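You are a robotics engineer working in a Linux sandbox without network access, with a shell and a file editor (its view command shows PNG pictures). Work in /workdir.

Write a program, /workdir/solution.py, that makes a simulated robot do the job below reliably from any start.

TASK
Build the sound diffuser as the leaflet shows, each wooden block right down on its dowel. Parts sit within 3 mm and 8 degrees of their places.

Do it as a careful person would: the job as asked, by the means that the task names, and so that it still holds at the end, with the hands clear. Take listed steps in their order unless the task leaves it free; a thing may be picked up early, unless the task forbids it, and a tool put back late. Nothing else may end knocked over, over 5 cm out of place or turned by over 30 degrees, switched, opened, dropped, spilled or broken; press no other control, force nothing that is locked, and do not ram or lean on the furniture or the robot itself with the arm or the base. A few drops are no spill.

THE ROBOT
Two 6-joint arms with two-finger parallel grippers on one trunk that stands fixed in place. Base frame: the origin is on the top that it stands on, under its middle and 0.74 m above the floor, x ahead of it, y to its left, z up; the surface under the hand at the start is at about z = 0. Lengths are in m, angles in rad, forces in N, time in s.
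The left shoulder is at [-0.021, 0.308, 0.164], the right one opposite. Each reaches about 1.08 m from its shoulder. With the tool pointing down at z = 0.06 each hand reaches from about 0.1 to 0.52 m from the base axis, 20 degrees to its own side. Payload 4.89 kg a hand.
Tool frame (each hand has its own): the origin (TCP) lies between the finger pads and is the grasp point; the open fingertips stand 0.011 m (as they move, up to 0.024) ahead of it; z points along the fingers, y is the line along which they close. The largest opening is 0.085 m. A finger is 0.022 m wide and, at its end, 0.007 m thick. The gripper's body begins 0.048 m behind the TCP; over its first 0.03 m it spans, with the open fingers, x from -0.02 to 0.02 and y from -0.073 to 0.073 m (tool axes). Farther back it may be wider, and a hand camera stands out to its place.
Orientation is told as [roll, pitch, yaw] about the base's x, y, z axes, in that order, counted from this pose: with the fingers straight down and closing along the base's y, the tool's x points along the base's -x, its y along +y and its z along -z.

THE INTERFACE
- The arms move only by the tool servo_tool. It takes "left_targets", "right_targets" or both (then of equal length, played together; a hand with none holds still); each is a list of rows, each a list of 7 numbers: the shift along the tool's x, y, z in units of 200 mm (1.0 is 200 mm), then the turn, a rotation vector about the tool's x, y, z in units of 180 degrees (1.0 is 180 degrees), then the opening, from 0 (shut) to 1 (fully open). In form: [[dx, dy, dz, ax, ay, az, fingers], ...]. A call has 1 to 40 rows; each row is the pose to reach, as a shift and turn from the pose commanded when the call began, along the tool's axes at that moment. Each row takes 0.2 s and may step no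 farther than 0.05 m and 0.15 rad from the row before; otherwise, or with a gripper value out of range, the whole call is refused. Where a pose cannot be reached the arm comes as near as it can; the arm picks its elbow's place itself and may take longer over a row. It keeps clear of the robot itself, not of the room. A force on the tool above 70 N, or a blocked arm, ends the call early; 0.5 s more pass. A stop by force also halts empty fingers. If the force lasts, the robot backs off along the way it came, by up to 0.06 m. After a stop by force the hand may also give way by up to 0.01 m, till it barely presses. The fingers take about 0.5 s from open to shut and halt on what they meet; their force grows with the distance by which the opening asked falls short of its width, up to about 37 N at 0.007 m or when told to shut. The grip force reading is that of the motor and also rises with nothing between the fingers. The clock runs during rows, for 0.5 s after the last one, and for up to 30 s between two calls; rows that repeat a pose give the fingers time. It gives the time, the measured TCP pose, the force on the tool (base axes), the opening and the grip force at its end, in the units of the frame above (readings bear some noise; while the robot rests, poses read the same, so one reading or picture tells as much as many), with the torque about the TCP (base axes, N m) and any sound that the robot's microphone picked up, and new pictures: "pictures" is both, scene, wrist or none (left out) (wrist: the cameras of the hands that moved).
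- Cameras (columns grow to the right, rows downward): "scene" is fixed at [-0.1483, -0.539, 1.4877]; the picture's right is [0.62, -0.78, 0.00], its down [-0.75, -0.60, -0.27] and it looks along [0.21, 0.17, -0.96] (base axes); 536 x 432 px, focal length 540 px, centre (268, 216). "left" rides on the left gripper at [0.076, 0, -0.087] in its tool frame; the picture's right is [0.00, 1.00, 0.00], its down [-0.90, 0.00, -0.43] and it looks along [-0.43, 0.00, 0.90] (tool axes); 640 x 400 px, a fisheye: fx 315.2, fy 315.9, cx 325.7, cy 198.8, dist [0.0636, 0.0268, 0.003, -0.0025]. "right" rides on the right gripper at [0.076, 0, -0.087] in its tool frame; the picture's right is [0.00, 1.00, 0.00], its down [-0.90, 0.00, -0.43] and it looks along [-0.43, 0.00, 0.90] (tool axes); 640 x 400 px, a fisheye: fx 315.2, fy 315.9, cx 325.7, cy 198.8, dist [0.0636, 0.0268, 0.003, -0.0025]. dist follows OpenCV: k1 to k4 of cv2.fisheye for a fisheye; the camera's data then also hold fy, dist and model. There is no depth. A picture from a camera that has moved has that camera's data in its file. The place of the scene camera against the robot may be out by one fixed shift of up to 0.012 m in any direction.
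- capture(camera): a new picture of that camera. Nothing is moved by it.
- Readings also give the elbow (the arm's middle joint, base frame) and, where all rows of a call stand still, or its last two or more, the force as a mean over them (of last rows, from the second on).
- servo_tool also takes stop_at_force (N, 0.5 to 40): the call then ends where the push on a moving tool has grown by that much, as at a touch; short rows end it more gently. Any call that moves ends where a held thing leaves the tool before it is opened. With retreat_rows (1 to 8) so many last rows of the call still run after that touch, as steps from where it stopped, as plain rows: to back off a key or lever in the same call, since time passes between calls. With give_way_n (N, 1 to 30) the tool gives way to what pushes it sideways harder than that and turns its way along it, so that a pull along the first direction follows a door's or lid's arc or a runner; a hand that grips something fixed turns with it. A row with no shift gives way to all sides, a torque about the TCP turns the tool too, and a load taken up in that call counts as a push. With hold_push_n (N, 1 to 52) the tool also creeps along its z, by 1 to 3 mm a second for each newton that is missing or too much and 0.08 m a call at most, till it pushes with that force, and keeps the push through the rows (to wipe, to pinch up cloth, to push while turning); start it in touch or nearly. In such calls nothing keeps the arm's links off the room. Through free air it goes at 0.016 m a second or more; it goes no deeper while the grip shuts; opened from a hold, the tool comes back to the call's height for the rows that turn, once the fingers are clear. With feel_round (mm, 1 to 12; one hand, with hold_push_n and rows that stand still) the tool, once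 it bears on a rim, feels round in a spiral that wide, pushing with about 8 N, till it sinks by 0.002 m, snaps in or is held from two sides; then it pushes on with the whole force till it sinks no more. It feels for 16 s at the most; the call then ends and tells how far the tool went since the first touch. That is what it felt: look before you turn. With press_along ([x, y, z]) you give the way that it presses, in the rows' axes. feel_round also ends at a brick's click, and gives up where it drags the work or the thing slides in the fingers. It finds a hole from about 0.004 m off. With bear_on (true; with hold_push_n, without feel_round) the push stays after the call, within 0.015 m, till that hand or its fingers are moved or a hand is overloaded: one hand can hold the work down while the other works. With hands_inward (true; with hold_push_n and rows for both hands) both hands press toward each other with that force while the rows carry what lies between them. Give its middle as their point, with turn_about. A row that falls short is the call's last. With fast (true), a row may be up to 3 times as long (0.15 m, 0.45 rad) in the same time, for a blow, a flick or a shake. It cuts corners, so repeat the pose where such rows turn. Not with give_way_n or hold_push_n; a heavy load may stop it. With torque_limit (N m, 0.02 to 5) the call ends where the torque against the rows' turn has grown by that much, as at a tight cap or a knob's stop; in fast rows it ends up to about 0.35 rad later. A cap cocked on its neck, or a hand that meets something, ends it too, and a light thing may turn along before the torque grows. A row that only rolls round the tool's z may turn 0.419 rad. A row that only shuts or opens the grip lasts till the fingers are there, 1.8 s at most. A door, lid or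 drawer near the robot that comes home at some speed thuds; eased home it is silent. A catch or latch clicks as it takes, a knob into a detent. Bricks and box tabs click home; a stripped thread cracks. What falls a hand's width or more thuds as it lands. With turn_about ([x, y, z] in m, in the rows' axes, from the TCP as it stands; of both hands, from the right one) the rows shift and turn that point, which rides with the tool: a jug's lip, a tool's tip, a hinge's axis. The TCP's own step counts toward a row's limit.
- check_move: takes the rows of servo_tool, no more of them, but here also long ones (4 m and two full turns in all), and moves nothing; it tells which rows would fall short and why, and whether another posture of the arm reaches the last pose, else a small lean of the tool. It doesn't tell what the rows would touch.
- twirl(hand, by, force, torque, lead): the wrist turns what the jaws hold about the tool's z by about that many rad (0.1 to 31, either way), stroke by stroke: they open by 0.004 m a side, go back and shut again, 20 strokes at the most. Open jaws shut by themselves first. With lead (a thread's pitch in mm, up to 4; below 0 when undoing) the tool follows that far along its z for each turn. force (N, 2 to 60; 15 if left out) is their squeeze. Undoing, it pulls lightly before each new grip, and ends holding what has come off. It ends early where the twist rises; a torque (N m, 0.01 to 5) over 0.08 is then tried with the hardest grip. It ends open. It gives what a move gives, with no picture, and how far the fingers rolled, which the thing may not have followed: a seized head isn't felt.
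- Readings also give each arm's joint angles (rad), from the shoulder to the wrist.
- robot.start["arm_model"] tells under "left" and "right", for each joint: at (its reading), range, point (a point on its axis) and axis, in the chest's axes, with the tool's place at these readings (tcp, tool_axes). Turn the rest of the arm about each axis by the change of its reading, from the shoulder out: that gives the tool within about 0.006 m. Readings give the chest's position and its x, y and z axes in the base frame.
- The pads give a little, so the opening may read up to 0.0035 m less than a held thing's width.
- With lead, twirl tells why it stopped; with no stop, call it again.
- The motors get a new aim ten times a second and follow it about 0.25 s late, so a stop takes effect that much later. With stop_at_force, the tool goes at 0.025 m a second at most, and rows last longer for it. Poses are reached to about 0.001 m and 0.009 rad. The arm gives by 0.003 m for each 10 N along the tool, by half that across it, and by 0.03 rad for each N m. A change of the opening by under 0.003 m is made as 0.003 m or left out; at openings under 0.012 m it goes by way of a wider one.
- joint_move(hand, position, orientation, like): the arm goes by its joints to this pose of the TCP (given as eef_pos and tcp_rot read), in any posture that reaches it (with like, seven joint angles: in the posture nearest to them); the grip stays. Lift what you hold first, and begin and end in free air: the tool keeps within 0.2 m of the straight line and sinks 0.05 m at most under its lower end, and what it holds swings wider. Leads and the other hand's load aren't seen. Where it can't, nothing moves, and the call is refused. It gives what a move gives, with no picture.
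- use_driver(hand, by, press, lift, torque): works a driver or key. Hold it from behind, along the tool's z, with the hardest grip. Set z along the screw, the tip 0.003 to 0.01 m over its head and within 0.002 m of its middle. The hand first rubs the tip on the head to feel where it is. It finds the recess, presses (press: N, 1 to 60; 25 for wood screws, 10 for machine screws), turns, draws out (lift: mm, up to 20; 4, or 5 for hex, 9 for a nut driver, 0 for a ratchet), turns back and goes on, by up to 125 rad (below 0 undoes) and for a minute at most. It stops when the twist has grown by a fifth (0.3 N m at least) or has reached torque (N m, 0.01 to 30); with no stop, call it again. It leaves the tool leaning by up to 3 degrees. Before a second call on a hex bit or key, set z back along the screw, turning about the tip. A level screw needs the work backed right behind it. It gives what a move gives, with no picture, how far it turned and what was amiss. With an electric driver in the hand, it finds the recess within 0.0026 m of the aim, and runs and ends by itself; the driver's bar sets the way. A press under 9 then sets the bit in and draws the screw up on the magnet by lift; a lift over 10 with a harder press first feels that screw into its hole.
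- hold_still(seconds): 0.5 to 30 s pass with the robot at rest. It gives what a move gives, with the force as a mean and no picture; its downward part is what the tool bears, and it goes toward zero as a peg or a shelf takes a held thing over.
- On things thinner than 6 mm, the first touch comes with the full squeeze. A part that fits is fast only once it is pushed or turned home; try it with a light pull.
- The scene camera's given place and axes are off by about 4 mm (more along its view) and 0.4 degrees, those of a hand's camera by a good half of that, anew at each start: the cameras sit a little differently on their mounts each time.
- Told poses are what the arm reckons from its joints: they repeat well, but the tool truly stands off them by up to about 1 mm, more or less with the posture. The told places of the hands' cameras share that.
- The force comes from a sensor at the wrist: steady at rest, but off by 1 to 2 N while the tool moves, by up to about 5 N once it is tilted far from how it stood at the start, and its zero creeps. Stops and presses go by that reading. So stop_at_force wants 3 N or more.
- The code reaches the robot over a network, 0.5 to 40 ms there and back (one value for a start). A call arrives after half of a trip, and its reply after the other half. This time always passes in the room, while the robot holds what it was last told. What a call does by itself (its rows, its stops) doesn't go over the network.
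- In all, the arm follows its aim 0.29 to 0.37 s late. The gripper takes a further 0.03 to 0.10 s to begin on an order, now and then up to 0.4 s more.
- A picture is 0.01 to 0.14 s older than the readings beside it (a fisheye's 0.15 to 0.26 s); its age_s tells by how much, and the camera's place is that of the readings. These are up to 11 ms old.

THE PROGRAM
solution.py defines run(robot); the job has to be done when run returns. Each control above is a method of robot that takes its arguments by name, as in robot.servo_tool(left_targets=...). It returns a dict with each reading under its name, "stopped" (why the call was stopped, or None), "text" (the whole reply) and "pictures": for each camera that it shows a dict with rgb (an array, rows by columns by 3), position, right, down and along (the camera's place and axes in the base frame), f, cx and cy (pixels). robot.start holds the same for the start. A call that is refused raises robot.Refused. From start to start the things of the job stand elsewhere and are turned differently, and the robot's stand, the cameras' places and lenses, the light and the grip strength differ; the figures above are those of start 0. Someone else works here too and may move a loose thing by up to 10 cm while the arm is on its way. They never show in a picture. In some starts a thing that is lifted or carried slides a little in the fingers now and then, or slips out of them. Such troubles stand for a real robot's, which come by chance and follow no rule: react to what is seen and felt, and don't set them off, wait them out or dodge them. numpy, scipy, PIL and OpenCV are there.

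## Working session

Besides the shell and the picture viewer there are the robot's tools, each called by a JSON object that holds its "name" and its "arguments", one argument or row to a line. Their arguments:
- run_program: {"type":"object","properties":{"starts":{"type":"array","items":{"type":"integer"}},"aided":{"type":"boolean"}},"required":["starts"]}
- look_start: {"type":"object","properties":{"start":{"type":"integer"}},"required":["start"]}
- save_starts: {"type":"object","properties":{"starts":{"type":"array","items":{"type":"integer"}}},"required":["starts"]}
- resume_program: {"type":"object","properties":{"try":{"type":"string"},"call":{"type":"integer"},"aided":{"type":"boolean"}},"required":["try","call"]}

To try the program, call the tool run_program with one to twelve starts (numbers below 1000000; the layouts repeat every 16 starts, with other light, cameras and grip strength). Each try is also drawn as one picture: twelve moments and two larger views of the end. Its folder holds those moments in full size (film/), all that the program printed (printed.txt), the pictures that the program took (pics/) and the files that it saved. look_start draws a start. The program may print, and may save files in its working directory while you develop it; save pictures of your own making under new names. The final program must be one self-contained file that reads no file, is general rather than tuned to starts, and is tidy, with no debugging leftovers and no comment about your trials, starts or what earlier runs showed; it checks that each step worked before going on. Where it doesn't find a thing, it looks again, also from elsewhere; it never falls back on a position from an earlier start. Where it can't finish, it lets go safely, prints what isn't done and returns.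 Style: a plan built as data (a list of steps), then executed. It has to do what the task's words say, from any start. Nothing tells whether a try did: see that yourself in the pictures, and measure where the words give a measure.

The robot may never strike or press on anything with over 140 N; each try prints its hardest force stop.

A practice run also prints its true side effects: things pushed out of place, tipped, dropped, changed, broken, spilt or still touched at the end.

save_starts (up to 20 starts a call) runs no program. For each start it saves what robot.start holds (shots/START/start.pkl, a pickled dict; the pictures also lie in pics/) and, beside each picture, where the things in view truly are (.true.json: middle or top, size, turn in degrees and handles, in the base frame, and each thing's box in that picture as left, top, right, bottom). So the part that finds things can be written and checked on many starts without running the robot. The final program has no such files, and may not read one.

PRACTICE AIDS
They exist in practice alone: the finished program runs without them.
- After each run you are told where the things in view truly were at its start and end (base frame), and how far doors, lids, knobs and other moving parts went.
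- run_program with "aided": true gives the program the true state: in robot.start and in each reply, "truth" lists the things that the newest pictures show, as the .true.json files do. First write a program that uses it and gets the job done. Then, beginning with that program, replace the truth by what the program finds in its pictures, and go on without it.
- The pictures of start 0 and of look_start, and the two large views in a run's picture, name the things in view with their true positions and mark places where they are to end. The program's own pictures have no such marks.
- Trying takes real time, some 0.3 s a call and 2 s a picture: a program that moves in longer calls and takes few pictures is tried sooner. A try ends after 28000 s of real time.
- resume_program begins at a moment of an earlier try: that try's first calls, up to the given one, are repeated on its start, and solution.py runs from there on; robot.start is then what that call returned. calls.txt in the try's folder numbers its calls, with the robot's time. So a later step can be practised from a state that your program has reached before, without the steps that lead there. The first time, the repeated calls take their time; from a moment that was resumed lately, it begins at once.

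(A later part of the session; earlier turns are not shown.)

```bash
cd /workdir; cat src/10_geo.py src/20_arm.py
```

```text
"""Build the sound diffuser: twenty wooden blocks, each on its dowel, as the leaflet shows.

The hands' cameras find the board, read the leaflet's view from above and find the blocks.
The plan is a list of steps, wood by wood in the leaflet's order; each step is seen to have
worked before the next begins. Poses are 4 x 4 matrices in the base frame.
"""
from collections import namedtuple
from dataclasses import dataclass
from itertools import product

import cv2
import numpy as np
from scipy import ndimage
from scipy.optimize import least_squares
from scipy.spatial.transform import Rotation

# ------------------------------------------------------------------ the kit

SIDE = 0.040
EASING = 0.0013  # the radius of a block's edges
HEIGHT = {"maple": 0.030, "cherry": 0.055, "padauk": 0.080, "walnut": 0.105}  # in the leaflet's order

# The board's frame: under the middle of the dowels, with the tab toward -y.
PITCH = 0.042
CELLS = list(product(range(5), range(4)))  # (column, row); row 0 lies at the tab
FLOOR = 0.018
DOWEL_TOP = 0.032
CHAMFER = (0.0014, 0.0017)  # wide, high
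DOWEL_RADIUS = 0.005
RIM = np.array([0.1135, 0.0925, 0.025])  # half length, half width, top
TAB = np.array([0.08, 0.1085, 0.02])  # half length, outer edge, top

# The leaflet's frame: on the bench under its view from above, x to the reader's right.
PAGE = ((-0.337, 0.0, -0.15), (0.084, 0.30, 0.0))  # with the stand behind it
PAGE_LEAN = 0.525
PRINT_HEIGHT = 0.072  # of the printed board's middle, along the page
PRINT_SCALE = 0.514


class Trouble(Exception):
    """Something did not go as planned."""


def first(things):
    """The first of these that is something, or None."""
    return next(filter(None, things), None)


# ------------------------------------------------------------------ geometry

UP = np.array([0.0, 0.0, 1.0])
CORNERS = np.array([[1, 1, 1], [-1, 1, 1], [-1, -1, 1], [1, -1, 1]])
FINGERS_DOWN = np.diag([-1.0, 1.0, -1.0, 1.0])
Box = namedtuple("Box", "pose half")


def pose(shift=(0, 0, 0), turn=(0, 0, 0)):
    result = np.eye(4)
    result[:3, :3] = Rotation.from_rotvec(turn).as_matrix()
    result[:3, 3] = shift
    return result


def on_table(x, y, yaw, z=0.0):
    return pose((x, y, z), (0, 0, yaw))


def raised(frame, by):
    return pose((0, 0, by)) @ frame


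def tool_pose(position, yaw, tilt=0.0):
    """Fingers down, then leant by tilt toward the camera's side."""
    return pose(position, (0, 0, yaw)) @ FINGERS_DOWN @ pose(turn=(0, tilt, 0))


def into(frame, points):
    """Points of the base frame, in that frame."""
    return (points - frame[:3, 3]) @ frame[:3, :3]


def out_of(frame, points):
    """Points of that frame, in the base frame."""
    return points @ frame[:3, :3].T + frame[:3, 3]


def difference(start, end):
    """The shift and the turn from one pose to another, in the first one's axes."""
    step = np.linalg.inv(start) @ end
    return step[:3, 3], Rotation.from_matrix(step[:3, :3]).as_rotvec()


def yaw_of(frame):
    return np.arctan2(frame[1, 0], frame[0, 0])


def length(vectors):
    return np.linalg.norm(vectors, axis=-1)


def unit(vectors):
    return vectors / np.maximum(length(vectors), 1e-9)[..., None]


def apart(a, b):
    """The level distance between two poses."""
    return length(a[:2, 3] - b[:2, 3])


def box(frame, low, high):
    low, high = np.array(low), np.array(high)
    return Box(frame @ pose((low + high) / 2), abs(high - low) / 2)


def rod_box(start, end, radius):
    """The box round a rod with rounded ends."""
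    along = unit(end - start)
    across = unit(np.cross(along, np.eye(3)[np.argmin(abs(along))]))
    frame = pose((start + end) / 2)
    frame[:3, :3] = np.column_stack([across, np.cross(along, across), along])
    return Box(frame, np.array([0, 0, length(end - start) / 2]) + 0.9 * radius)


def moved(frame, boxes):
    return [Box(frame @ b.pose, b.half) for b in boxes]


def grown(boxes, by):
    return [Box(b.pose, b.half + by) for b in boxes]


def stacked(boxes):
    return np.array([b.pose for b in boxes]).reshape(-1, 4, 4), np.array([b.half for b in boxes]).reshape(-1, 3)


def box_gaps(poses, halves, others):
    """The gap (up to 0.05 m) from each box to the nearest of the others, by separating axes."""
    gaps = np.full(len(poses), 0.05)
    other_poses, other_halves = stacked(others)
    near = point_gaps(poses[:, :3, 3], others) < length(halves)[:, None] + 0.05
    i, j = np.nonzero(near)
    a, b = poses[i, :3, :3].transpose(0, 2, 1), other_poses[j, :3, :3].transpose(0, 2, 1)
    axes = np.concatenate([a, b, unit(np.cross(a[:, :, None], b[:, None]).reshape(-1, 9, 3))], axis=1)
    span = abs(np.einsum("nak,nk->na", axes, poses[i, :3, 3] - other_poses[j, :3, 3]))
    for sides, half in ((a, halves[i]), (b, other_halves[j])):
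        span -= np.einsum("nas,ns->na", abs(axes @ sides.transpose(0, 2, 1)), half)
    np.minimum.at(gaps, i, np.where(length(axes) > 0.5, span, -1).max(axis=1))
    return gaps


def point_gaps(points, boxes):
    """The distance from each point to each box."""
    poses, halves = stacked(boxes)
    local = (points - poses[:, None, :3, 3]) @ poses[:, :3, :3]
    return length(np.maximum(abs(local) - halves[:, None], 0)).T


def rod_gaps(points, rods):
    """The distance from each point to the nearest rod, given as (start, end, radius)."""
    gaps = []
    for start, end, radius in rods:
        axis, offset = (end - start)[..., None, :], points - start[..., None, :]
        along = np.clip((offset * axis).sum(-1) / (axis * axis).sum(-1), 0, 1)
        gaps.append(length(offset - along[..., None] * axis) - radius)
    return np.min(gaps, axis=0)


def ray_depths(eye, rays, boxes):
    """How many times each ray fits between the eye and the first box that it meets."""
    poses, halves = stacked(boxes)
    start = (eye - poses[:, None, :3, 3]) @ poses[:, :3, :3]
    way = rays.reshape(-1, 3) @ poses[:, :3, :3] + 1e-12
    a, b = (-halves[:, None] - start) / way, (halves[:, None] - start) / way
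    enter, leave = np.minimum(a, b).max(-1), np.maximum(a, b).min(-1)
    return np.where((enter < leave) & (enter > 0), enter, np.inf).min(0, initial=np.inf).reshape(rays.shape[:-1])


def hidden(eye, points, boxes):
    """Tell for each point whether a box stands between it and the eye."""
    return ray_depths(eye, points - eye, boxes) < 1


# ------------------------------------------------------------------ the arms

UPPER_ARM, FOREARM, ARM_OFFSET, WRIST, HAND = 0.425, 0.392, 0.134, 0.100, 0.242
FULL_OPENING = 0.085
TRUNK = [(np.array([0.0, 0, 0.11]), np.array([-0.17, 0, 0.8]), 0.04),
         (np.array([-0.07, 0, 0.11]), np.array([0.06, 0, 0.11]), 0.03),
         (np.array([0.0, 0, 0.0]), np.array([0.0, 0, 0.06]), 0.05)]


def fingertip(opening):
    """How far ahead of the TCP the fingertips stand; they swing forward as they close."""
    return np.sqrt(0.0575 ** 2 - (opening / 2 - 0.0057) ** 2) - 0.033


def hand_boxes(opening):
    """The gripper and its camera, in the tool's frame."""
    tool, inner, tip = np.eye(4), opening / 2, fingertip(opening)
    boxes = [box(tool, (-0.04, -0.04, -0.14), (0.04, 0.04, -0.06)),
             box(tool, (0.04, -0.022, -0.125), (0.103, 0.022, -0.078)),
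             box(tool, (-0.065, -0.02, -0.13), (-0.04, 0.02, -0.08))]
    for s in (-1, 1):
        boxes += [box(tool, (-0.011, s * inner, tip - 0.038), (0.011, s * (inner + 0.01), tip)),
                  box(tool, (-0.014, s * inner, tip - 0.04), (0.014, s * (inner + 0.018), tip - 0.024)),
                  box(tool, (-0.02, s * (inner - 0.004), tip - 0.062), (0.02, s * (inner + 0.031), tip - 0.04)),
                  box(tool, (-0.02, 0, -0.1), (0.02, s * 0.071, -0.048))]
    return boxes


def tool_gaps(tcps, carried, obstacles):
    """For each tool pose, the gap between the boxes that ride on the tool and the obstacles."""
    poses, halves = stacked(carried)
    gaps = box_gaps((tcps[:, None] @ poses).reshape(-1, 4, 4), np.tile(halves, (len(tcps), 1)), obstacles)
    return gaps.reshape(len(tcps), len(carried)).min(-1)


class Arm:
    """One arm: its kinematics, its latest readings and the pose that it was last told to take.

    Joint angles are the six that move. The left arm is the mirror image of the right one.
    """

    def __init__(self, robot, side):
        self.robot, self.side = robot, side
        model = robot.start["arm_model"][side]
        self.base = np.add(model["point"][0], robot.start["chest position"])
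        self.ranges = np.delete(model["range"], 2, axis=0)
        self.mirror = np.array([1.0, -1.0 if side == "left" else 1.0, 1.0])
        self.mount = np.eye(4)  # the camera's true pose against the told one
        self.calibrated = self.resting = False
        self.load = None  # the block in the fingers, posed in the tool's frame
        self.perch = None  # while the hand is down among the kit: the pose above to go back to
        self.note(robot.start)
        self.aim, self.opening = self.tcp, FULL_OPENING

    def note(self, reply):
        self.reply = reply
        turn = Rotation.from_euler("xyz", reply[self.side + "_tcp_rot"]).as_rotvec()
        self.tcp = pose(reply[self.side + "_eef_pos"], turn) @ FINGERS_DOWN
        self.angles = np.delete(reply[self.side + "_joint angles"], 2)
        self.width = reply[self.side + "_grip_width"]

    @property
    def holding(self):
        return abs(self.width - SIDE) < 0.004

    def boxes(self):
        """All that rides on the tool, in its frame."""
        return hand_boxes(SIDE) + [self.load.solid] if self.load else hand_boxes(self.opening)

    # kinematics, for many poses at once

    def joints_for(self, tcps):
        """The joint angles for each tool pose; not a number where there are none."""
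        tcps = np.asarray(tcps)
        x, z = tcps[..., :3, 0] * self.mirror, tcps[..., :3, 2] * self.mirror
        wrist = (tcps[..., :3, 3] - self.base) * self.mirror - HAND * z
        with np.errstate(invalid="ignore"):
            pan = np.arctan2(wrist[..., 1], wrist[..., 0]) - np.arcsin(ARM_OFFSET / length(wrist[..., :2]))
            ahead = np.stack([np.cos(pan), np.sin(pan), 0 * pan], axis=-1)
            aside = np.cross(UP, ahead)
            link = unit(np.cross(z, aside))
            r, h = ((wrist - WRIST * link) * ahead).sum(-1), (wrist - WRIST * link)[..., 2]
            elbow = np.arccos((r * r + h * h - UPPER_ARM ** 2 - FOREARM ** 2) / (2 * UPPER_ARM * FOREARM))
            lift = np.arctan2(r, h) - np.arctan2(FOREARM * np.sin(elbow), UPPER_ARM + FOREARM * np.cos(elbow))
            bend = lift + elbow - np.arctan2(-link[..., 2], (link * ahead).sum(-1))
            roll = np.arctan2((x * np.cross(link, z)).sum(-1), -(x * link).sum(-1))
            return np.stack([pan, lift, elbow, bend, np.arccos((z * aside).sum(-1)), roll], axis=-1)

    def posture(self, joints):
        """The tool poses and the links (as rods, from the base out) at these joint angles."""
        pan, lift, elbow, bend, swivel, roll = np.moveaxis(joints, -1, 0)[..., None]
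        ahead = np.concatenate([np.cos(pan), np.sin(pan), 0 * pan], axis=-1)
        aside = np.cross(UP, ahead)
        link = np.cos(lift + elbow - bend) * ahead - np.sin(lift + elbow - bend) * UP
        z = np.cross(aside, link) * np.sin(swivel) + aside * np.cos(swivel)
        x = np.cross(link, z) * np.sin(roll) - link * np.cos(roll)
        knee = UPPER_ARM * (np.cos(lift) * UP + np.sin(lift) * ahead)
        cuff = knee + FOREARM * (np.cos(lift + elbow) * UP + np.sin(lift + elbow) * ahead)
        wrist = cuff + ARM_OFFSET * aside + WRIST * link
        rods = [(0 * aside - 0.16 * UP, 0 * aside - 0.01 * UP, 0.075),
                (0.04 * aside, 0.145 * aside, 0.058),
                (0.14 * aside - 0.06 * knee, 0.14 * aside + knee, 0.062),
                (knee + 0.027 * aside, knee + 0.147 * aside, 0.055),
                (knee + 0.007 * aside, cuff + 0.007 * aside, 0.038),
                (cuff - 0.013 * aside, cuff + 0.127 * aside, 0.04),
                (wrist - 0.11 * link, wrist + 0.01 * link, 0.04),
                (wrist - 0.02 * z, wrist + 0.15 * z, 0.04)]
        x, z = x * self.mirror, z * self.mirror
        tcps = np.zeros(joints.shape[:-1] + (4, 4))
        tcps[..., :3, :] = np.stack([x, np.cross(z, x), z, wrist * self.mirror + self.base + HAND * z], axis=-1)
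        tcps[..., 3, 3] = 1
        return tcps, [(a * self.mirror + self.base, b * self.mirror + self.base, r) for a, b, r in rods]

    def joints(self):
        """The joint angles at the commanded pose, with whole turns as the arm reads them."""
        joints = self.joints_for(self.aim)
        if np.isnan(joints).any():
            return self.angles
        return joints + 2 * np.pi * np.round((self.angles - joints) / (2 * np.pi))

    def links(self):
        return self.posture(self.joints())[1]

    def body_gaps(self, joints, other_links):
        """For each posture, the room left before the arm meets the robot or a joint's end."""
        tcps, rods = self.posture(joints)
        hand = [((0, -0.045, -0.043), (0, 0.045, -0.043), 0.02), ((0.03, 0, -0.1), (0.075, 0, -0.09), 0.022),
                *[((0, y, -0.02), (0, y, 0.018), 0.021) for y in (-0.033, 0.033)]]
        hand = [((tcps @ (*a, 1))[:, :3], (tcps @ (*b, 1))[:, :3], r) for a, b, r in hand]
        gaps = [np.minimum(joints - self.ranges[:, 0], self.ranges[:, 1] - joints).min(-1) - 0.05,
                joints[:, 2] - 0.3,
                length(rods[-1][0][:, :2] - self.base[:2]) - ARM_OFFSET - 0.02]
        for index, (start, end, radius) in enumerate(rods[2:] + hand):
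            points = np.linspace(start, end, 9, axis=1)
            gaps.append(rod_gaps(points, TRUNK).min(-1) - radius)
            gaps.append(rod_gaps(points, other_links).min(-1) - radius - 0.05)
            if index >= 3:
                gaps.append(rod_gaps(points, rods[:3]).min(-1) - radius - (0.035 if index < 5 else 0.011))
        return np.nan_to_num(np.min(gaps, axis=0), nan=-1.0)

    def link_gaps(self, joints, obstacles):
        """For each posture, the gap between the links and the obstacles."""
        gaps = np.full(len(joints), 0.05)
        for start, end, radius in self.posture(joints)[1][1:]:
            points = np.linspace(start, end, 7, axis=1).reshape(-1, 3)
            gaps = np.minimum(gaps, point_gaps(points, obstacles).min(-1, initial=1).reshape(-1, 7).min(-1) - radius)
        return gaps

    # motion

    def rows(self, tcps, opening):
        steps = [difference(self.aim, tcp) for tcp in tcps]
        return [[*(shift / 0.2), *(turn / np.pi), opening / FULL_OPENING] for shift, turn in steps]

    def reaches(self, tcp):
        """Ask the robot whether the tool can take this pose."""
        reply = self.robot.check_move(**{self.side + "_targets": self.rows([tcp], self.opening)})
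        return "no clear posture" not in reply["text"]

    def follow(self, tcps, opening=None, **options):
        """Go through the poses, one a row. Return why the robot stopped early, if it did."""
        self.opening = self.opening if opening is None else opening
        while tcps:
            rows, count = self.rows(tcps[:40], self.opening), 40
            count = next((n for n, row in enumerate(rows) if length(row[3:6]) > 0.8), count)
            path, tcps = [self.aim] + tcps[:count], tcps[count:]
            try:
                self.note(self.robot.servo_tool(**{self.side + "_targets": rows[:count]}, **options))
            except self.robot.Refused as refusal:
                raise Trouble(f"the {self.side} arm refused a move: {refusal}") from None
            if self.reply["stopped"]:
                way = [between for a, b in zip(path, path[1:]) for between in straight(a, b, 0.0003, 0.003)]
                self.aim = min(way, key=lambda tcp: length(np.concatenate(difference(tcp, self.tcp)) * [5, 5, 5, 1, 1, 1]))
                return self.reply["stopped"]
            self.aim = path[-1]
        return None

    def feel_round(self):
        """Press downward and feel round in a small spiral, till the load sinks."""
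        self.follow([self.aim] * 2, hold_push_n=10, feel_round=2.5, press_along=(-self.aim[2, :3]).tolist())
        self.aim, self.perch = self.tcp, raised(self.tcp, self.perch[2, 3] - self.tcp[2, 3])

    def grip(self, opening):
        self.follow([self.aim], opening)

    def picture(self):
        """Let the arm come to rest, take a picture, and learn from the readings where the tool really is."""
        self.follow([self.aim] * 2, pictures="wrist")
        shift, turn = difference(self.aim, self.tcp)
        self.aim = self.aim @ pose(shift, turn if length(turn) > 0.02 else turn / 4)
        return self.reply["pictures"][self.side]


def straight(start, end, step=0.04, turn_step=0.13):
    shift, turn = difference(start, end)
    count = int(max(length(shift) / step, length(turn) / turn_step)) + 1
    return [start @ pose(shift * k / count, turn * k / count) for k in range(1, count + 1)]


def swing(arm, start, end):
    """The postures, one a row, of an eased straight move of the joints."""
    def eased(count):
        t = np.linspace(0, 1, count + 1)
        return start + (end - start) * (t - 0.5 * np.sin(2 * np.pi * t) / (2 * np.pi))[:, None]

    tcps = arm.posture(eased(40))[0]
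    turns = Rotation.from_matrix(tcps[:-1, :3, :3].transpose(0, 2, 1) @ tcps[1:, :3, :3]).magnitude()
    return eased(int(40 * max(length(np.diff(tcps[:, :3, 3], axis=0)).max() / 0.047, turns.max() / 0.142)) + 1)[1:]
```

```bash
cd /workdir; cat src/40_plan.py
```

```text
# ------------------------------------------------------------------ what is known of the bench

KIT_TOP = FLOOR + max(HEIGHT.values())
BENCH_TOP = box(np.eye(4), (-1, -2, -1), (2, 2, 0))
ROOM_TOP = 0.3  # no thing on the bench is taken to be higher


def slab(top, near=-1.0, right=-2.0, left=2.0):
    return box(np.eye(4), (near, right, -0.5), (2, left, top))


class Bench:
    """The board, the leaflet and the blocks, as last seen."""

    def __init__(self):
        self.board = self.leaflet = None
        self.built = {}  # wood by cell
        self.blocks = []
        self.extent = []  # the places where the kit's things have been seen
        self.unsettled = False  # a block has fallen and not been looked for yet

    def fixed(self, built=None):
        return (moved(self.board, board_solids(built or self.built)) if self.board is not None else []) \
            + ([self.leaflet.solid] if self.leaflet else [])

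    def things(self, but=None):
        return self.fixed() + [block.solid for block in self.blocks if block is not but]

    def sure(self):
        return [block for block in self.blocks if not block.doubtful]

    def known(self, but=None):
        return self.fixed() + [block.solid for block in self.sure() if block is not but]

    def neighbours(self, cell):
        return [other for other in self.built if length(np.subtract(other, cell)) < 1.5]

    def beside(self, margin, top):
        """The bench to both sides of the kit, where other people's things stand."""
        ys = [y for _, y in self.extent]
        return [slab(top, left=min(ys) - margin), slab(top, right=max(ys) + margin)] if ys else [slab(top)]

    def unknown(self):
        """Where the hands must not go, for not having been looked at."""
        return self.beside(0.2, ROOM_TOP) + ([] if self.leaflet else [slab(ROOM_TOP, near=0.42)])

    def ceiling(self):
        """Ways through the air keep above this. A block that is missing may lie on top of the others."""
        return slab(KIT_TOP + SIDE * self.unsettled)

    def dowels(self):
        half = np.array([DOWEL_RADIUS, DOWEL_RADIUS, DOWEL_TOP / 2])
        return [Box(self.board @ cell_pose(cell, half[2]), half) for cell in CELLS if cell not in self.built]

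    def free_cells(self, wood):
        return [cell for cell in CELLS if self.leaflet.pattern[cell] == wood and cell not in self.built]

    def lacking(self, wood):
        """How many blocks of this wood are neither in place nor in sight."""
        return len(self.free_cells(wood)) - sum(block.wood == wood for block in self.sure())

    def wanted(self, woods):
        return [wood for wood in woods if self.lacking(wood) > 0]

    def add(self, found, views):
        """Take in blocks that these pictures showed, and forget the doubtful ones that they account for."""
        for new in found:
            if self.lacking(new.wood) > 0 or new.standing:
                self.blocks = [new] + [block for block in self.blocks if not block.doubtful or apart(block.pose, new.pose) > SIDE / 2]
                for view in views:
                    if judge_block(view, new.wood, new.pose, self.known(new), 0.001).merit > 0.5:
                        new.note_ends(view, self.known(new))
        self.blocks = [block for block in self.blocks if not block.doubtful or self.lacking(block.wood) > 0]

    def lose(self, wood, place):
        """A block fell from this place; it may have knocked any of those round it."""
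        for block in self.blocks:
            block.doubtful |= apart(block.pose, place) < 0.2
        self.blocks.append(Block(wood, resting(wood, *place[:2, 3], 0, 0), doubtful=True))
        self.unsettled = True

    def settle(self):
        """The search is over: what it did not confirm is forgotten."""
        self.blocks, self.unsettled = self.sure(), False


# ------------------------------------------------------------------ planning

GRIP_DEPTH = 0.020  # fingertips stay over a neighbour of the next lower wood
PICK_OPENING, RELEASE_OPENING = 0.058, 0.052
PAD = 0.009  # from the fingertip to the middle of the grip
MOST_LEAN = 1.05
REST = np.array([-2.0, -0.1, 0.9, 0.8, np.pi / 2, -1.0])  # nearly upright, out of the other arm's way
CAMERA, SIGHT = np.array([0.076, 0, -0.087]), unit(np.array([-0.4, 0, 0.92]))  # in the tool's frame
STANDING, LYING, ON_HEAD = [0], [np.pi / 2, -np.pi / 2], [np.pi]  # a block's turns about the line that the fingers close along

# Take the block with this grasp from the frame start to the frame end; cell is None for a place on the bench.
Move = namedtuple("Move", "cost arm block grasp start end cell dragged", defaults=(None, False))


def grasp_at(height, tilt, back=0.0):
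    """The tool's pose in the frame of a block that it holds this high, closing along the block's y."""
    return tool_pose((0, 0, height), 0, tilt) @ pose((0, 0, PAD - fingertip(SIDE) - back))


def top_grasps(wood):
    """The grasps by which a block can be set on its dowel among the others."""
    return np.array([grasp_at(HEIGHT[wood] / 2 - GRIP_DEPTH + PAD * np.cos(tilt) + 0.011 * abs(np.sin(tilt)), tilt)
                     for tilt in np.linspace(-1, 1, 11)])


def hold_depths(wood, grasps):
    """How far inside the block's outline the middle of the grip lies."""
    middles = grasps @ (0, 0, fingertip(SIDE) - PAD, 1)
    return (block_half(wood) - abs(middles[:, :3])).min(axis=1)


def all_grasps(wood):
    """Grasps from all round, at the ends and along the block, deep and shallow."""
    heights = np.linspace(-1, 1, 2 * round(HEIGHT[wood] / SIDE) + 1) * (HEIGHT[wood] / 2 - 0.011)
    tilts = np.linspace(-np.pi, np.pi, 32, endpoint=False)
    grasps = np.array([grasp_at(*values) for values in product(heights, tilts, (0, 0.009, 0.017))])
    fits = tool_gaps(grasps, hand_boxes(SIDE), [Box(np.eye(4), block_half(wood))]) > -0.001
    return grasps[fits & (hold_depths(wood, grasps) > 0.0019)]


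def pinches(block):
    """Grasps from any side that pay no heed to the block's faces; they are only good for dragging it."""
    top = block.pose[2, 3] + abs(block.pose[2, :3]) @ block.solid.half
    tcps = [on_table(*block.pose[:2, 3], yaw, top - HEIGHT["maple"] / 2) @ top_grasps("maple")[::2] for yaw in np.radians(range(0, 360, 15))]
    grasps = np.linalg.inv(block.pose) @ np.concatenate(tcps)
    return grasps[openings(block.wood, grasps) < FULL_OPENING - 0.005]


def openings(wood, grasps):
    """How wide the fingers open for each grasp."""
    return 2 * abs(grasps[..., :3, 1]) @ block_half(wood) + PICK_OPENING - SIDE


def grasps_for(block):
    return top_grasps(block.wood) if block.standing else all_grasps(block.wood)


def quarters(frames):
    """Each frame of a block with the three that only differ by quarter turns about its length."""
    return (frames[..., None, :, :] @ np.array([pose(turn=(0, 0, n * np.pi / 2)) for n in range(4)])).reshape(-1, 4, 4)


def resting(wood, x, y, yaw, turn):
    """The frame of a block that rests on the bench."""
    frame = on_table(x, y, yaw) @ pose(turn=(0, turn, 0))
    return raised(frame, abs(frame[2, :3]) @ block_half(wood))


def lean_costs(tcps):
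    """The hand had best point down, and rather lean its camera down than up."""
    leans = np.arccos(np.clip(-tcps[:, 2, 2], -1, 1))
    return np.where((leans < MOST_LEAN) & (abs(tcps[:, 2, 1]) < 0.75), 0.3 * leans + 0.3 * leans ** 2 + 0.3 * np.maximum(tcps[:, 2, 0], 0), np.inf)


def suited(wood, grasps, turns):
    """Tell for each grasp whether it can set the block on a free bench in one of these turns."""
    tcps = np.concatenate([resting(wood, 0, 0, 0, turn) @ grasps for turn in turns])
    fine = np.isfinite(lean_costs(tcps)) & (tool_gaps(tcps, hand_boxes(PICK_OPENING), [BENCH_TOP]) > 0.004)
    return fine.reshape(len(turns), -1).any(axis=0)


def hover(arm, tcps, on_board):
    """The poses above these at which the hand and its block clear the whole kit.

    Over the bench the way up keeps between the fingers' faces, and close to the arm's
    own base it slants as the hand leans, round the shoulder.
    """
    result = raised(tcps, KIT_TOP + 0.02)
    if not on_board:
        across, rise = tcps[..., :2, 1], np.clip(tcps[..., 2:3, 1], -0.75, 0.75)
        result[..., :2, 3] -= (KIT_TOP + 0.02) * across * rise / (1 - rise ** 2)
        result[..., :2, 3] -= 0.11 * tcps[..., :2, 2] * (length(tcps[..., :2, 3] - arm.base[:2]) < 0.18)[..., None]
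    return result


class Planner:
    """Chooses grasps, places to look from and ways through the air. It moves nothing."""

    def __init__(self, arms, bench):
        self.arms, self.bench = arms, bench
        self.refused = []  # arms and poses that the robot turned down

    def other(self, arm):
        return next(other for other in self.arms if other is not arm)

    def other_links(self, arm):
        """The other arm's links, once it is at rest."""
        other = self.other(arm)
        return other.links() if other.resting else other.posture(self.rest_joints(other))[1]

    def shoulder_range(self, arm, obstacles):
        """How far the shoulder can swing either way from the board; tall blocks near the base stand in its way."""
        tall = [solid for solid in obstacles if apart(solid.pose, pose(arm.base)) < 0.25 and solid.half[2] > 0.03]
        if not tall:
            return -np.pi, np.pi
        pans = np.linspace(-np.pi, np.pi, 127)
        free = arm.link_gaps(np.array([(pan, -0.3, *REST[2:]) for pan in pans]), tall) > 0.004
        x, y, _ = (self.bench.board[:3, 3] - arm.base) * arm.mirror
        stretches = ndimage.label(free)[0]
        return pans[stretches == stretches[np.argmax(free & (pans > np.arctan2(y, x) - 0.5))]][[0, -1]]

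    def rest_joints(self, arm):
        return np.append(max(REST[0], self.shoulder_range(arm, self.bench.things())[0] + 0.15), REST[1:])

    def change_cost(self, arm):
        return 0.5 * (not self.other(arm).resting) + 3 * (not arm.calibrated)

    def body_costs(self, arm, tcps, obstacles):
        """How awkward each pose is for the arm itself; infinite where it cannot be taken."""
        joints = arm.joints_for(tcps)
        gaps = arm.body_gaps(joints, self.other_links(arm))
        if (gaps > 0).any():
            gaps[gaps > 0] = np.minimum(gaps[gaps > 0], arm.link_gaps(joints[gaps > 0], obstacles) - 0.004)
            low, high = self.shoulder_range(arm, obstacles)
            gaps[(joints[:, 0] < low - 0.1) | (joints[:, 0] > high + 0.1)] = -1
        for side, tcp in self.refused:
            gaps[(side == arm.side) & (abs(tcps - tcp).max(axis=(1, 2)) < 0.02)] = -1
        return np.where(gaps > 0, 25 * np.maximum(0.02 - gaps, 0), np.inf)

    def options(self, arm, wood, frames, grasps, obstacles, on_board):
        """The cost of coming down with each grasp (rows) on each frame of a block (columns); infinite if it cannot be done."""
        tcps = (frames @ grasps[:, None]).reshape(-1, 4, 4)
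        rises = hover(arm, tcps, on_board) - tcps
        hand = hand_boxes(RELEASE_OPENING if on_board else openings(wood, grasps).max(initial=PICK_OPENING))
        costs, worst = lean_costs(tcps), np.zeros(len(tcps))
        alive = np.isfinite(costs)
        gaps = tool_gaps(tcps[alive], hand, obstacles + [BENCH_TOP] + self.bench.unknown() + self.bench.dowels() * (not on_board))
        costs[alive] += np.where(gaps > 0.0025, 30 * np.maximum(0.012 - gaps, 0), np.inf)
        for share in (0, 1, 0.08, 0.25, 0.5, 0.75):
            alive = np.nonzero(np.isfinite(costs + worst))[0]
            poses = tcps[alive] + share * rises[alive]
            worst[alive] = np.maximum(worst[alive], self.body_costs(arm, poses, obstacles))
            if share and not on_board:
                solid = Box(np.eye(4), block_half(wood) - 0.004 * (share < 0.1))
                gaps = tool_gaps(poses @ np.linalg.inv(grasps[alive // len(frames)]), [solid], obstacles)
                worst[alive[np.minimum(gaps + 0.002, tool_gaps(poses, hand, obstacles)) < 0]] = np.inf
        alive = np.isfinite(costs + worst)
        bulk = tool_gaps(tcps[alive], hand[:3], obstacles + [BENCH_TOP])
        strays = tool_gaps(tcps[alive], hand, self.bench.beside(0.07, KIT_TOP))
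        costs[alive] += 25 * np.maximum(0.02 - bulk, 0) + np.clip(-30 * strays, 0, 1.5)
        return (costs + worst).reshape(len(grasps), len(frames)) + 30 * np.maximum(0.011 - hold_depths(wood, grasps), 0)[:, None]

    def best_frame(self, move, frames, on_board):
        """The frame for the block that suits the move's arm and grasp best, or None."""
        costs = self.options(move.arm, move.block.wood, frames, move.grasp[None], self.bench.things(move.block), on_board)[0]
        return frames[costs.argmin()] if np.isfinite(costs).any() else None

    def moves(self, block, start, ends, grasps, cell=None):
        """The moves that bring the block from the start to each of the ends, the cheapest first."""
        moves, starts, obstacles = [], quarters(start), self.bench.things(block)
        for arm in self.arms:
            picks = self.options(arm, block.wood, starts, grasps, obstacles, False)
            best = [n for n in np.argsort(picks.min(axis=1))[:16] if np.isfinite(picks[n]).any()]
            if best:
                costs = picks[best].min(axis=1)[:, None] + self.options(arm, block.wood, ends, grasps[best], obstacles, cell is not None)
                moves += [Move(cost + self.change_cost(arm), arm, block, grasps[n], starts[picks[n].argmin()], end, cell)
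                          for end, cost, n in zip(ends, costs.min(axis=0), np.take(best, costs.argmin(axis=0))) if np.isfinite(cost)]
        return sorted(moves, key=lambda move: move.cost)

    def can_take(self, wood, frames, grasps, obstacles, on_board=False):
        """Tell for each frame of a block whether a hand can come down on it."""
        costs = [self.options(arm, wood, quarters(frames), grasps, obstacles, on_board) for arm in self.arms]
        return np.isfinite(costs).any(axis=(0, 1)).reshape(-1, 4).any(axis=1)

    def next_cell(self, wood):
        """The free cell of this wood to fill first: going backward, the one that best bears being last drops out."""
        bench = self.bench
        cells = bench.free_cells(wood)

        def cost_if_last(cell):
            place = bench.board @ seat(cell, wood)
            obstacles = bench.fixed({**bench.built, **{other: wood for other in cells if other != cell}})
            return min(self.options(arm, wood, quarters(place), top_grasps(wood), obstacles, True).min()
                       + 5 * apart(place, pose(arm.base)) for arm in self.arms)

        while len(cells) > 1:
            cells.remove(min(cells, key=cost_if_last))
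        return cells[0]

    def next_move(self, wood, cell):
        """The move that fills the cell, or else one that must come before it. Fallen blocks are stood up first."""
        bench = self.bench
        fallen = sorted((block for block in bench.sure() if not block.standing), key=lambda block: -block.pose[2, 3])
        move = first(map(self.set_aside, fallen)) or first(map(self.free, fallen))
        if move:
            return move
        place = bench.board @ seat(cell, wood)
        blocks = [block for block in bench.sure() if block.wood == wood and block.standing]

        def to_place(block, frame):
            return self.moves(block, frame, quarters(place), top_grasps(wood), cell)

        moves = [move for block in blocks for move in to_place(block, block.pose)]
        if moves:
            move = min(moves, key=lambda move: move.cost + self.convenience(move.start))
            return self.rescue(move) or move
        return first(self.set_aside(block, lambda spot: to_place(block, spot)) for block in blocks) \
            or self.clear_way(wood, place, top_grasps(wood)) or first(map(self.free, blocks))

    def convenience(self, frame):
        """Blocks that lie far from the board, or behind a shoulder, are best taken early."""
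        arm = min(self.arms, key=lambda arm: length(arm.base - self.bench.board[:3, 3]))
        x, y, _ = (frame[:3, 3] - arm.base) * arm.mirror
        return 1.5 * (min(np.arctan2(y, x), 0) - apart(frame, self.bench.board))

    def rescue(self, move):
        """Set aside a block that no arm could get at any more after this move."""
        bench = self.bench
        then, at_last = bench.fixed({**bench.built, move.cell: move.block.wood}), bench.fixed(bench.leaflet.pattern)
        return first(self.set_aside(block, lambda spot: self.can_take(block.wood, spot, top_grasps(block.wood), at_last)[0])
                     for block in bench.sure() if block is not move.block and block.standing
                     and not self.can_take(block.wood, block.pose, top_grasps(block.wood), then)[0])

    def free(self, block):
        """A move that helps to get at a block that no hand can take where it is."""
        wood, frame, grasps = block.wood, block.pose, grasps_for(block)
        if self.can_take(wood, frame, grasps, self.bench.things(block))[0]:
            return None
        return self.clear_way(wood, frame, grasps, block) or self.drag(block) or self.clear_way(wood, frame, pinches(block), block)

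    def drag(self, block):
        """A move that drags the block a little way, to where it can be taken."""
        wood, grasps, obstacles = block.wood, pinches(block), self.bench.things(block)
        shifts = [distance * np.array([np.cos(way), np.sin(way), 0]) for distance in (0.05, 0.08) for way in np.radians(range(0, 360, 30))]
        ways = np.array([[pose(share * shift) @ block.pose for share in (0, 0.25, 0.5, 0.75, 1)] for shift in shifts])
        room = tool_gaps(ways[:, 2:].reshape(-1, 4, 4), [Box(np.eye(4), block.solid.half)], obstacles).reshape(len(ways), -1).min(axis=1)
        ways = ways[(room > 0.004) & self.can_take(wood, ways[:, -1], grasps_for(block), obstacles)]
        moves = []
        for arm, way in product(self.arms, ways):
            costs = self.options(arm, wood, way, grasps, obstacles, False).sum(axis=1)
            if np.isfinite(costs).any():
                moves.append(Move(costs.min() + self.change_cost(arm), arm, block, grasps[costs.argmin()], way[0], way[-1], dragged=True))
        return min(moves, key=lambda move: move.cost, default=None)

    def clear_way(self, wood, frame, grasps, own=None):
        """Set aside a loose block that keeps these grasps from the own one, or from a place on the board."""
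        bench, frames = self.bench, quarters(frame)
        others = [block for block in bench.sure() if block is not own]
        if not others or self.can_take(wood, frame, grasps, bench.things(own), not own)[0]:
            return None
        costs = np.min([self.options(arm, wood, frames, grasps, bench.fixed(), not own) for arm in self.arms], axis=0)
        tcps = (frames @ grasps[:, None])[np.isfinite(costs)]
        blocked = np.array([tool_gaps(tcps, hand_boxes(openings(wood, grasps).max()), [block.solid]) < 0.005 for block in others]).T
        ranking = np.argsort(costs[np.isfinite(costs)] + blocked.sum(axis=1))
        hindrances = dict.fromkeys(others[n] for n in np.nonzero(blocked[ranking])[1])
        return first(self.set_aside(block, lambda spot: apart(spot, frame) > 0.17) for block in hindrances)

    def free_spots(self, block, turns):
        """Frames for the block on the kit's part of the bench, those with most room first."""
        (near, right), (far, left) = np.min(self.bench.extent, axis=0), np.max(self.bench.extent, axis=0)
        reach = (HEIGHT[block.wood] if turns == LYING else SIDE) / 2
        points = np.array(list(product(np.arange(near, far, 0.03), np.arange(right, left, 0.03), [SIDE / 2])))
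        bases = [rod_box(arm.base * [1, 1, 0], arm.base, 0.13) for arm in self.arms] + [rod_box(*rod) for rod in TRUNK]
        room = point_gaps(points, self.bench.things(block) + bases).min(axis=1)
        worth = np.minimum(room, 0.12) - 0.05 * length(points - block.pose[:3, 3])
        worth[room < np.hypot(reach, SIDE / 2) + 0.007] = -1
        spots = []
        while worth.max() > -1 and len(spots) < 360 // len(turns) ** 2:
            point = points[np.argmax(worth)]
            worth[length(points - point) < 0.05] = -1
            spots += [resting(block.wood, *point[:2], yaw, turn) for yaw in np.radians(np.arange(0, 360, 30)) for turn in turns]
        return np.array(spots).reshape(-1, 4, 4)

    def set_aside(self, block, suits=None):
        """A move that stands the block on a free spot that suits, or else brings a fallen block nearer to standing."""
        wood, grasps = block.wood, grasps_for(block)
        stages = [(STANDING, None)] if block.standing else [(STANDING, None), (LYING, STANDING), (LYING, LYING), (ON_HEAD, LYING)]
        for turns, next_turns in stages:
            moves = self.moves(block, block.pose, self.free_spots(block, turns), grasps[suited(wood, grasps, turns)])
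            next_grasps = grasps[suited(wood, grasps, next_turns)] if next_turns else None
            move = first(move for move in moves[:60 if next_turns else None] if (not suits or suits(move.end))
                         and (not next_turns or self.can_take(wood, move.end, next_grasps, self.bench.things(block))[0]))
            if move:
                return move
        return None

    def put_away(self, move):
        """The move with another end on the bench, for a block that is already in the fingers."""
        for turns in (STANDING, LYING, ON_HEAD):
            spots = self.free_spots(move.block, turns)
            end = self.best_frame(move, spots[length(spots[:, :2, 3] - move.end[:2, 3]) > 0.06], False)
            if end is not None:
                return move._replace(end=end, cell=None)
        return None

    def viewpoints(self, target, distance, earlier, arms, sight):
        """Arms and poses from which to look at the target along the sight, the best first and unlike the earlier ones."""
        bench, choices = self.bench, []
        yaws, tilts, ranges = np.array(list(product(np.radians(np.arange(0, 360, 30)), (0.25, -0.05, 0.55, 0.85, -0.4), (1, 1.35)))).T
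        tcps = np.array([tool_pose((0, 0, 0), yaw, tilt) for yaw, tilt in zip(yaws, tilts)])
        sights = tcps[:, :3, :3] @ SIGHT
        eyes = target - distance * ranges[:, None] * sights
        tcps[:, :3, 3] = eyes - tcps[:, :3, :3] @ CAMERA
        patch = level_grid(target, 0.11, target[2], 0.05).reshape(-1, 3)
        for arm in arms:
            free = tool_gaps(tcps, arm.boxes(), bench.things() + bench.unknown() + [bench.ceiling()]) > 0.02
            costs = self.body_costs(arm, tcps, bench.things()) + self.change_cost(arm) + 2 * (ranges - sights @ sight)
            for n in np.nonzero(free & np.isfinite(costs))[0]:
                joints = arm.joints_for(tcps[n])
                rods = arm.posture(joints)[1][:-1] + self.other_links(arm) + TRUNK
                cost = costs[n] + 0.08 * length(joints - arm.joints())
                cost += 3 * hidden(eyes[n], patch, [rod_box(*rod) for rod in rods] + bench.fixed()[2:]).mean()
                cost += sum(np.exp(-(length(view.eye - eyes[n]) / 0.08) ** 2)
                            + 0.5 * np.exp(-length(view.pose[:3, 0] - tcps[n, :3, 1]) ** 2) for view in earlier[-4:])
                choices.append((cost, arm, tcps[n]))
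        return [choice[1:] for choice in sorted(choices, key=lambda choice: choice[0])]

    def route(self, arm, goal):
        """The tool poses, one a row, of a way through the air to these joint angles; None if there is none."""
        start, links, things, carried = arm.joints(), self.other(arm).links(), self.bench.things(), arm.boxes()
        air = things + self.bench.unknown() + [self.bench.ceiling()]

        def gaps(joints):
            return np.array([arm.body_gaps(joints, links) - 0.005, arm.link_gaps(joints, things) - 0.003,
                             tool_gaps(arm.posture(joints)[0], carried, air) - 0.008]).T

        def postures(way):
            return np.concatenate([swing(arm, a, b) for a, b in zip(way, way[1:])])

        def clear(way):
            return np.isfinite(way).all() and (gaps(postures(way)) > least).all()

        def lifted(joints, by):
            higher = arm.joints_for(raised(arm.posture(joints)[0], by))
            return higher + 2 * np.pi * np.round((joints - higher) / (2 * np.pi))

        def ways():
            rolls = [roll for roll in goal[5] + 2 * np.pi * np.arange(-1, 2) if abs(roll) < 4.8]
            ends = [np.append(goal[:5], roll) for roll in sorted(rolls, key=lambda roll: abs(roll - start[5]))]
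            for end in ends:
                yield [start, end]
                yield from ([start, lifted((start + end) / 2, by), end] for by in (0.05, 0.12, 0.22))
                yield from ([start, lifted(start, by), lifted(end, by), end] for by in (0.06, 0.15, 0.28))
            chance = np.random.default_rng(0)
            vias = np.array([start, *ends])[chance.integers(len(ends) + 1, size=(2, 1500))]
            vias = vias[0] + (vias[1] - vias[0]) * chance.random((1500, 1))
            vias += chance.normal(size=(1500, 6)) * chance.random((1500, 1)) * [0.6, 0.5, 0.6, 0.6, 0.5, 0.8]
            vias = vias[(gaps(vias) > 0).all(axis=1) & (length(arm.joints_for(arm.posture(vias)[0])[:, :5] - vias[:, :5]) < 0.01)]
            yield from joined_trees([[start]], [[end] for end in ends], vias[:300], clear)

        least = np.minimum(gaps(np.array([start, goal])).min(axis=0) - 0.001, 0)
        return next((list(arm.posture(postures(way))[0]) for way in ways() if clear(way)), None)


def joined_trees(outward, inward, vias, clear):
    """Grow two trees of ways through the vias; yield a whole way whenever they meet."""
    for via in vias:
        grown = []
        for tree in (outward, inward):
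            nearest = sorted(tree, key=lambda way: length(way[-1] - via) + 0.3 * len(way))[:2]
            way = next((way + [via] for way in nearest if clear([way[-1], via])), None)
            if way:
                tree.append(way)
                grown.append(way)
        if len(grown) == 2:
            yield grown[0] + grown[1][-2::-1]
```

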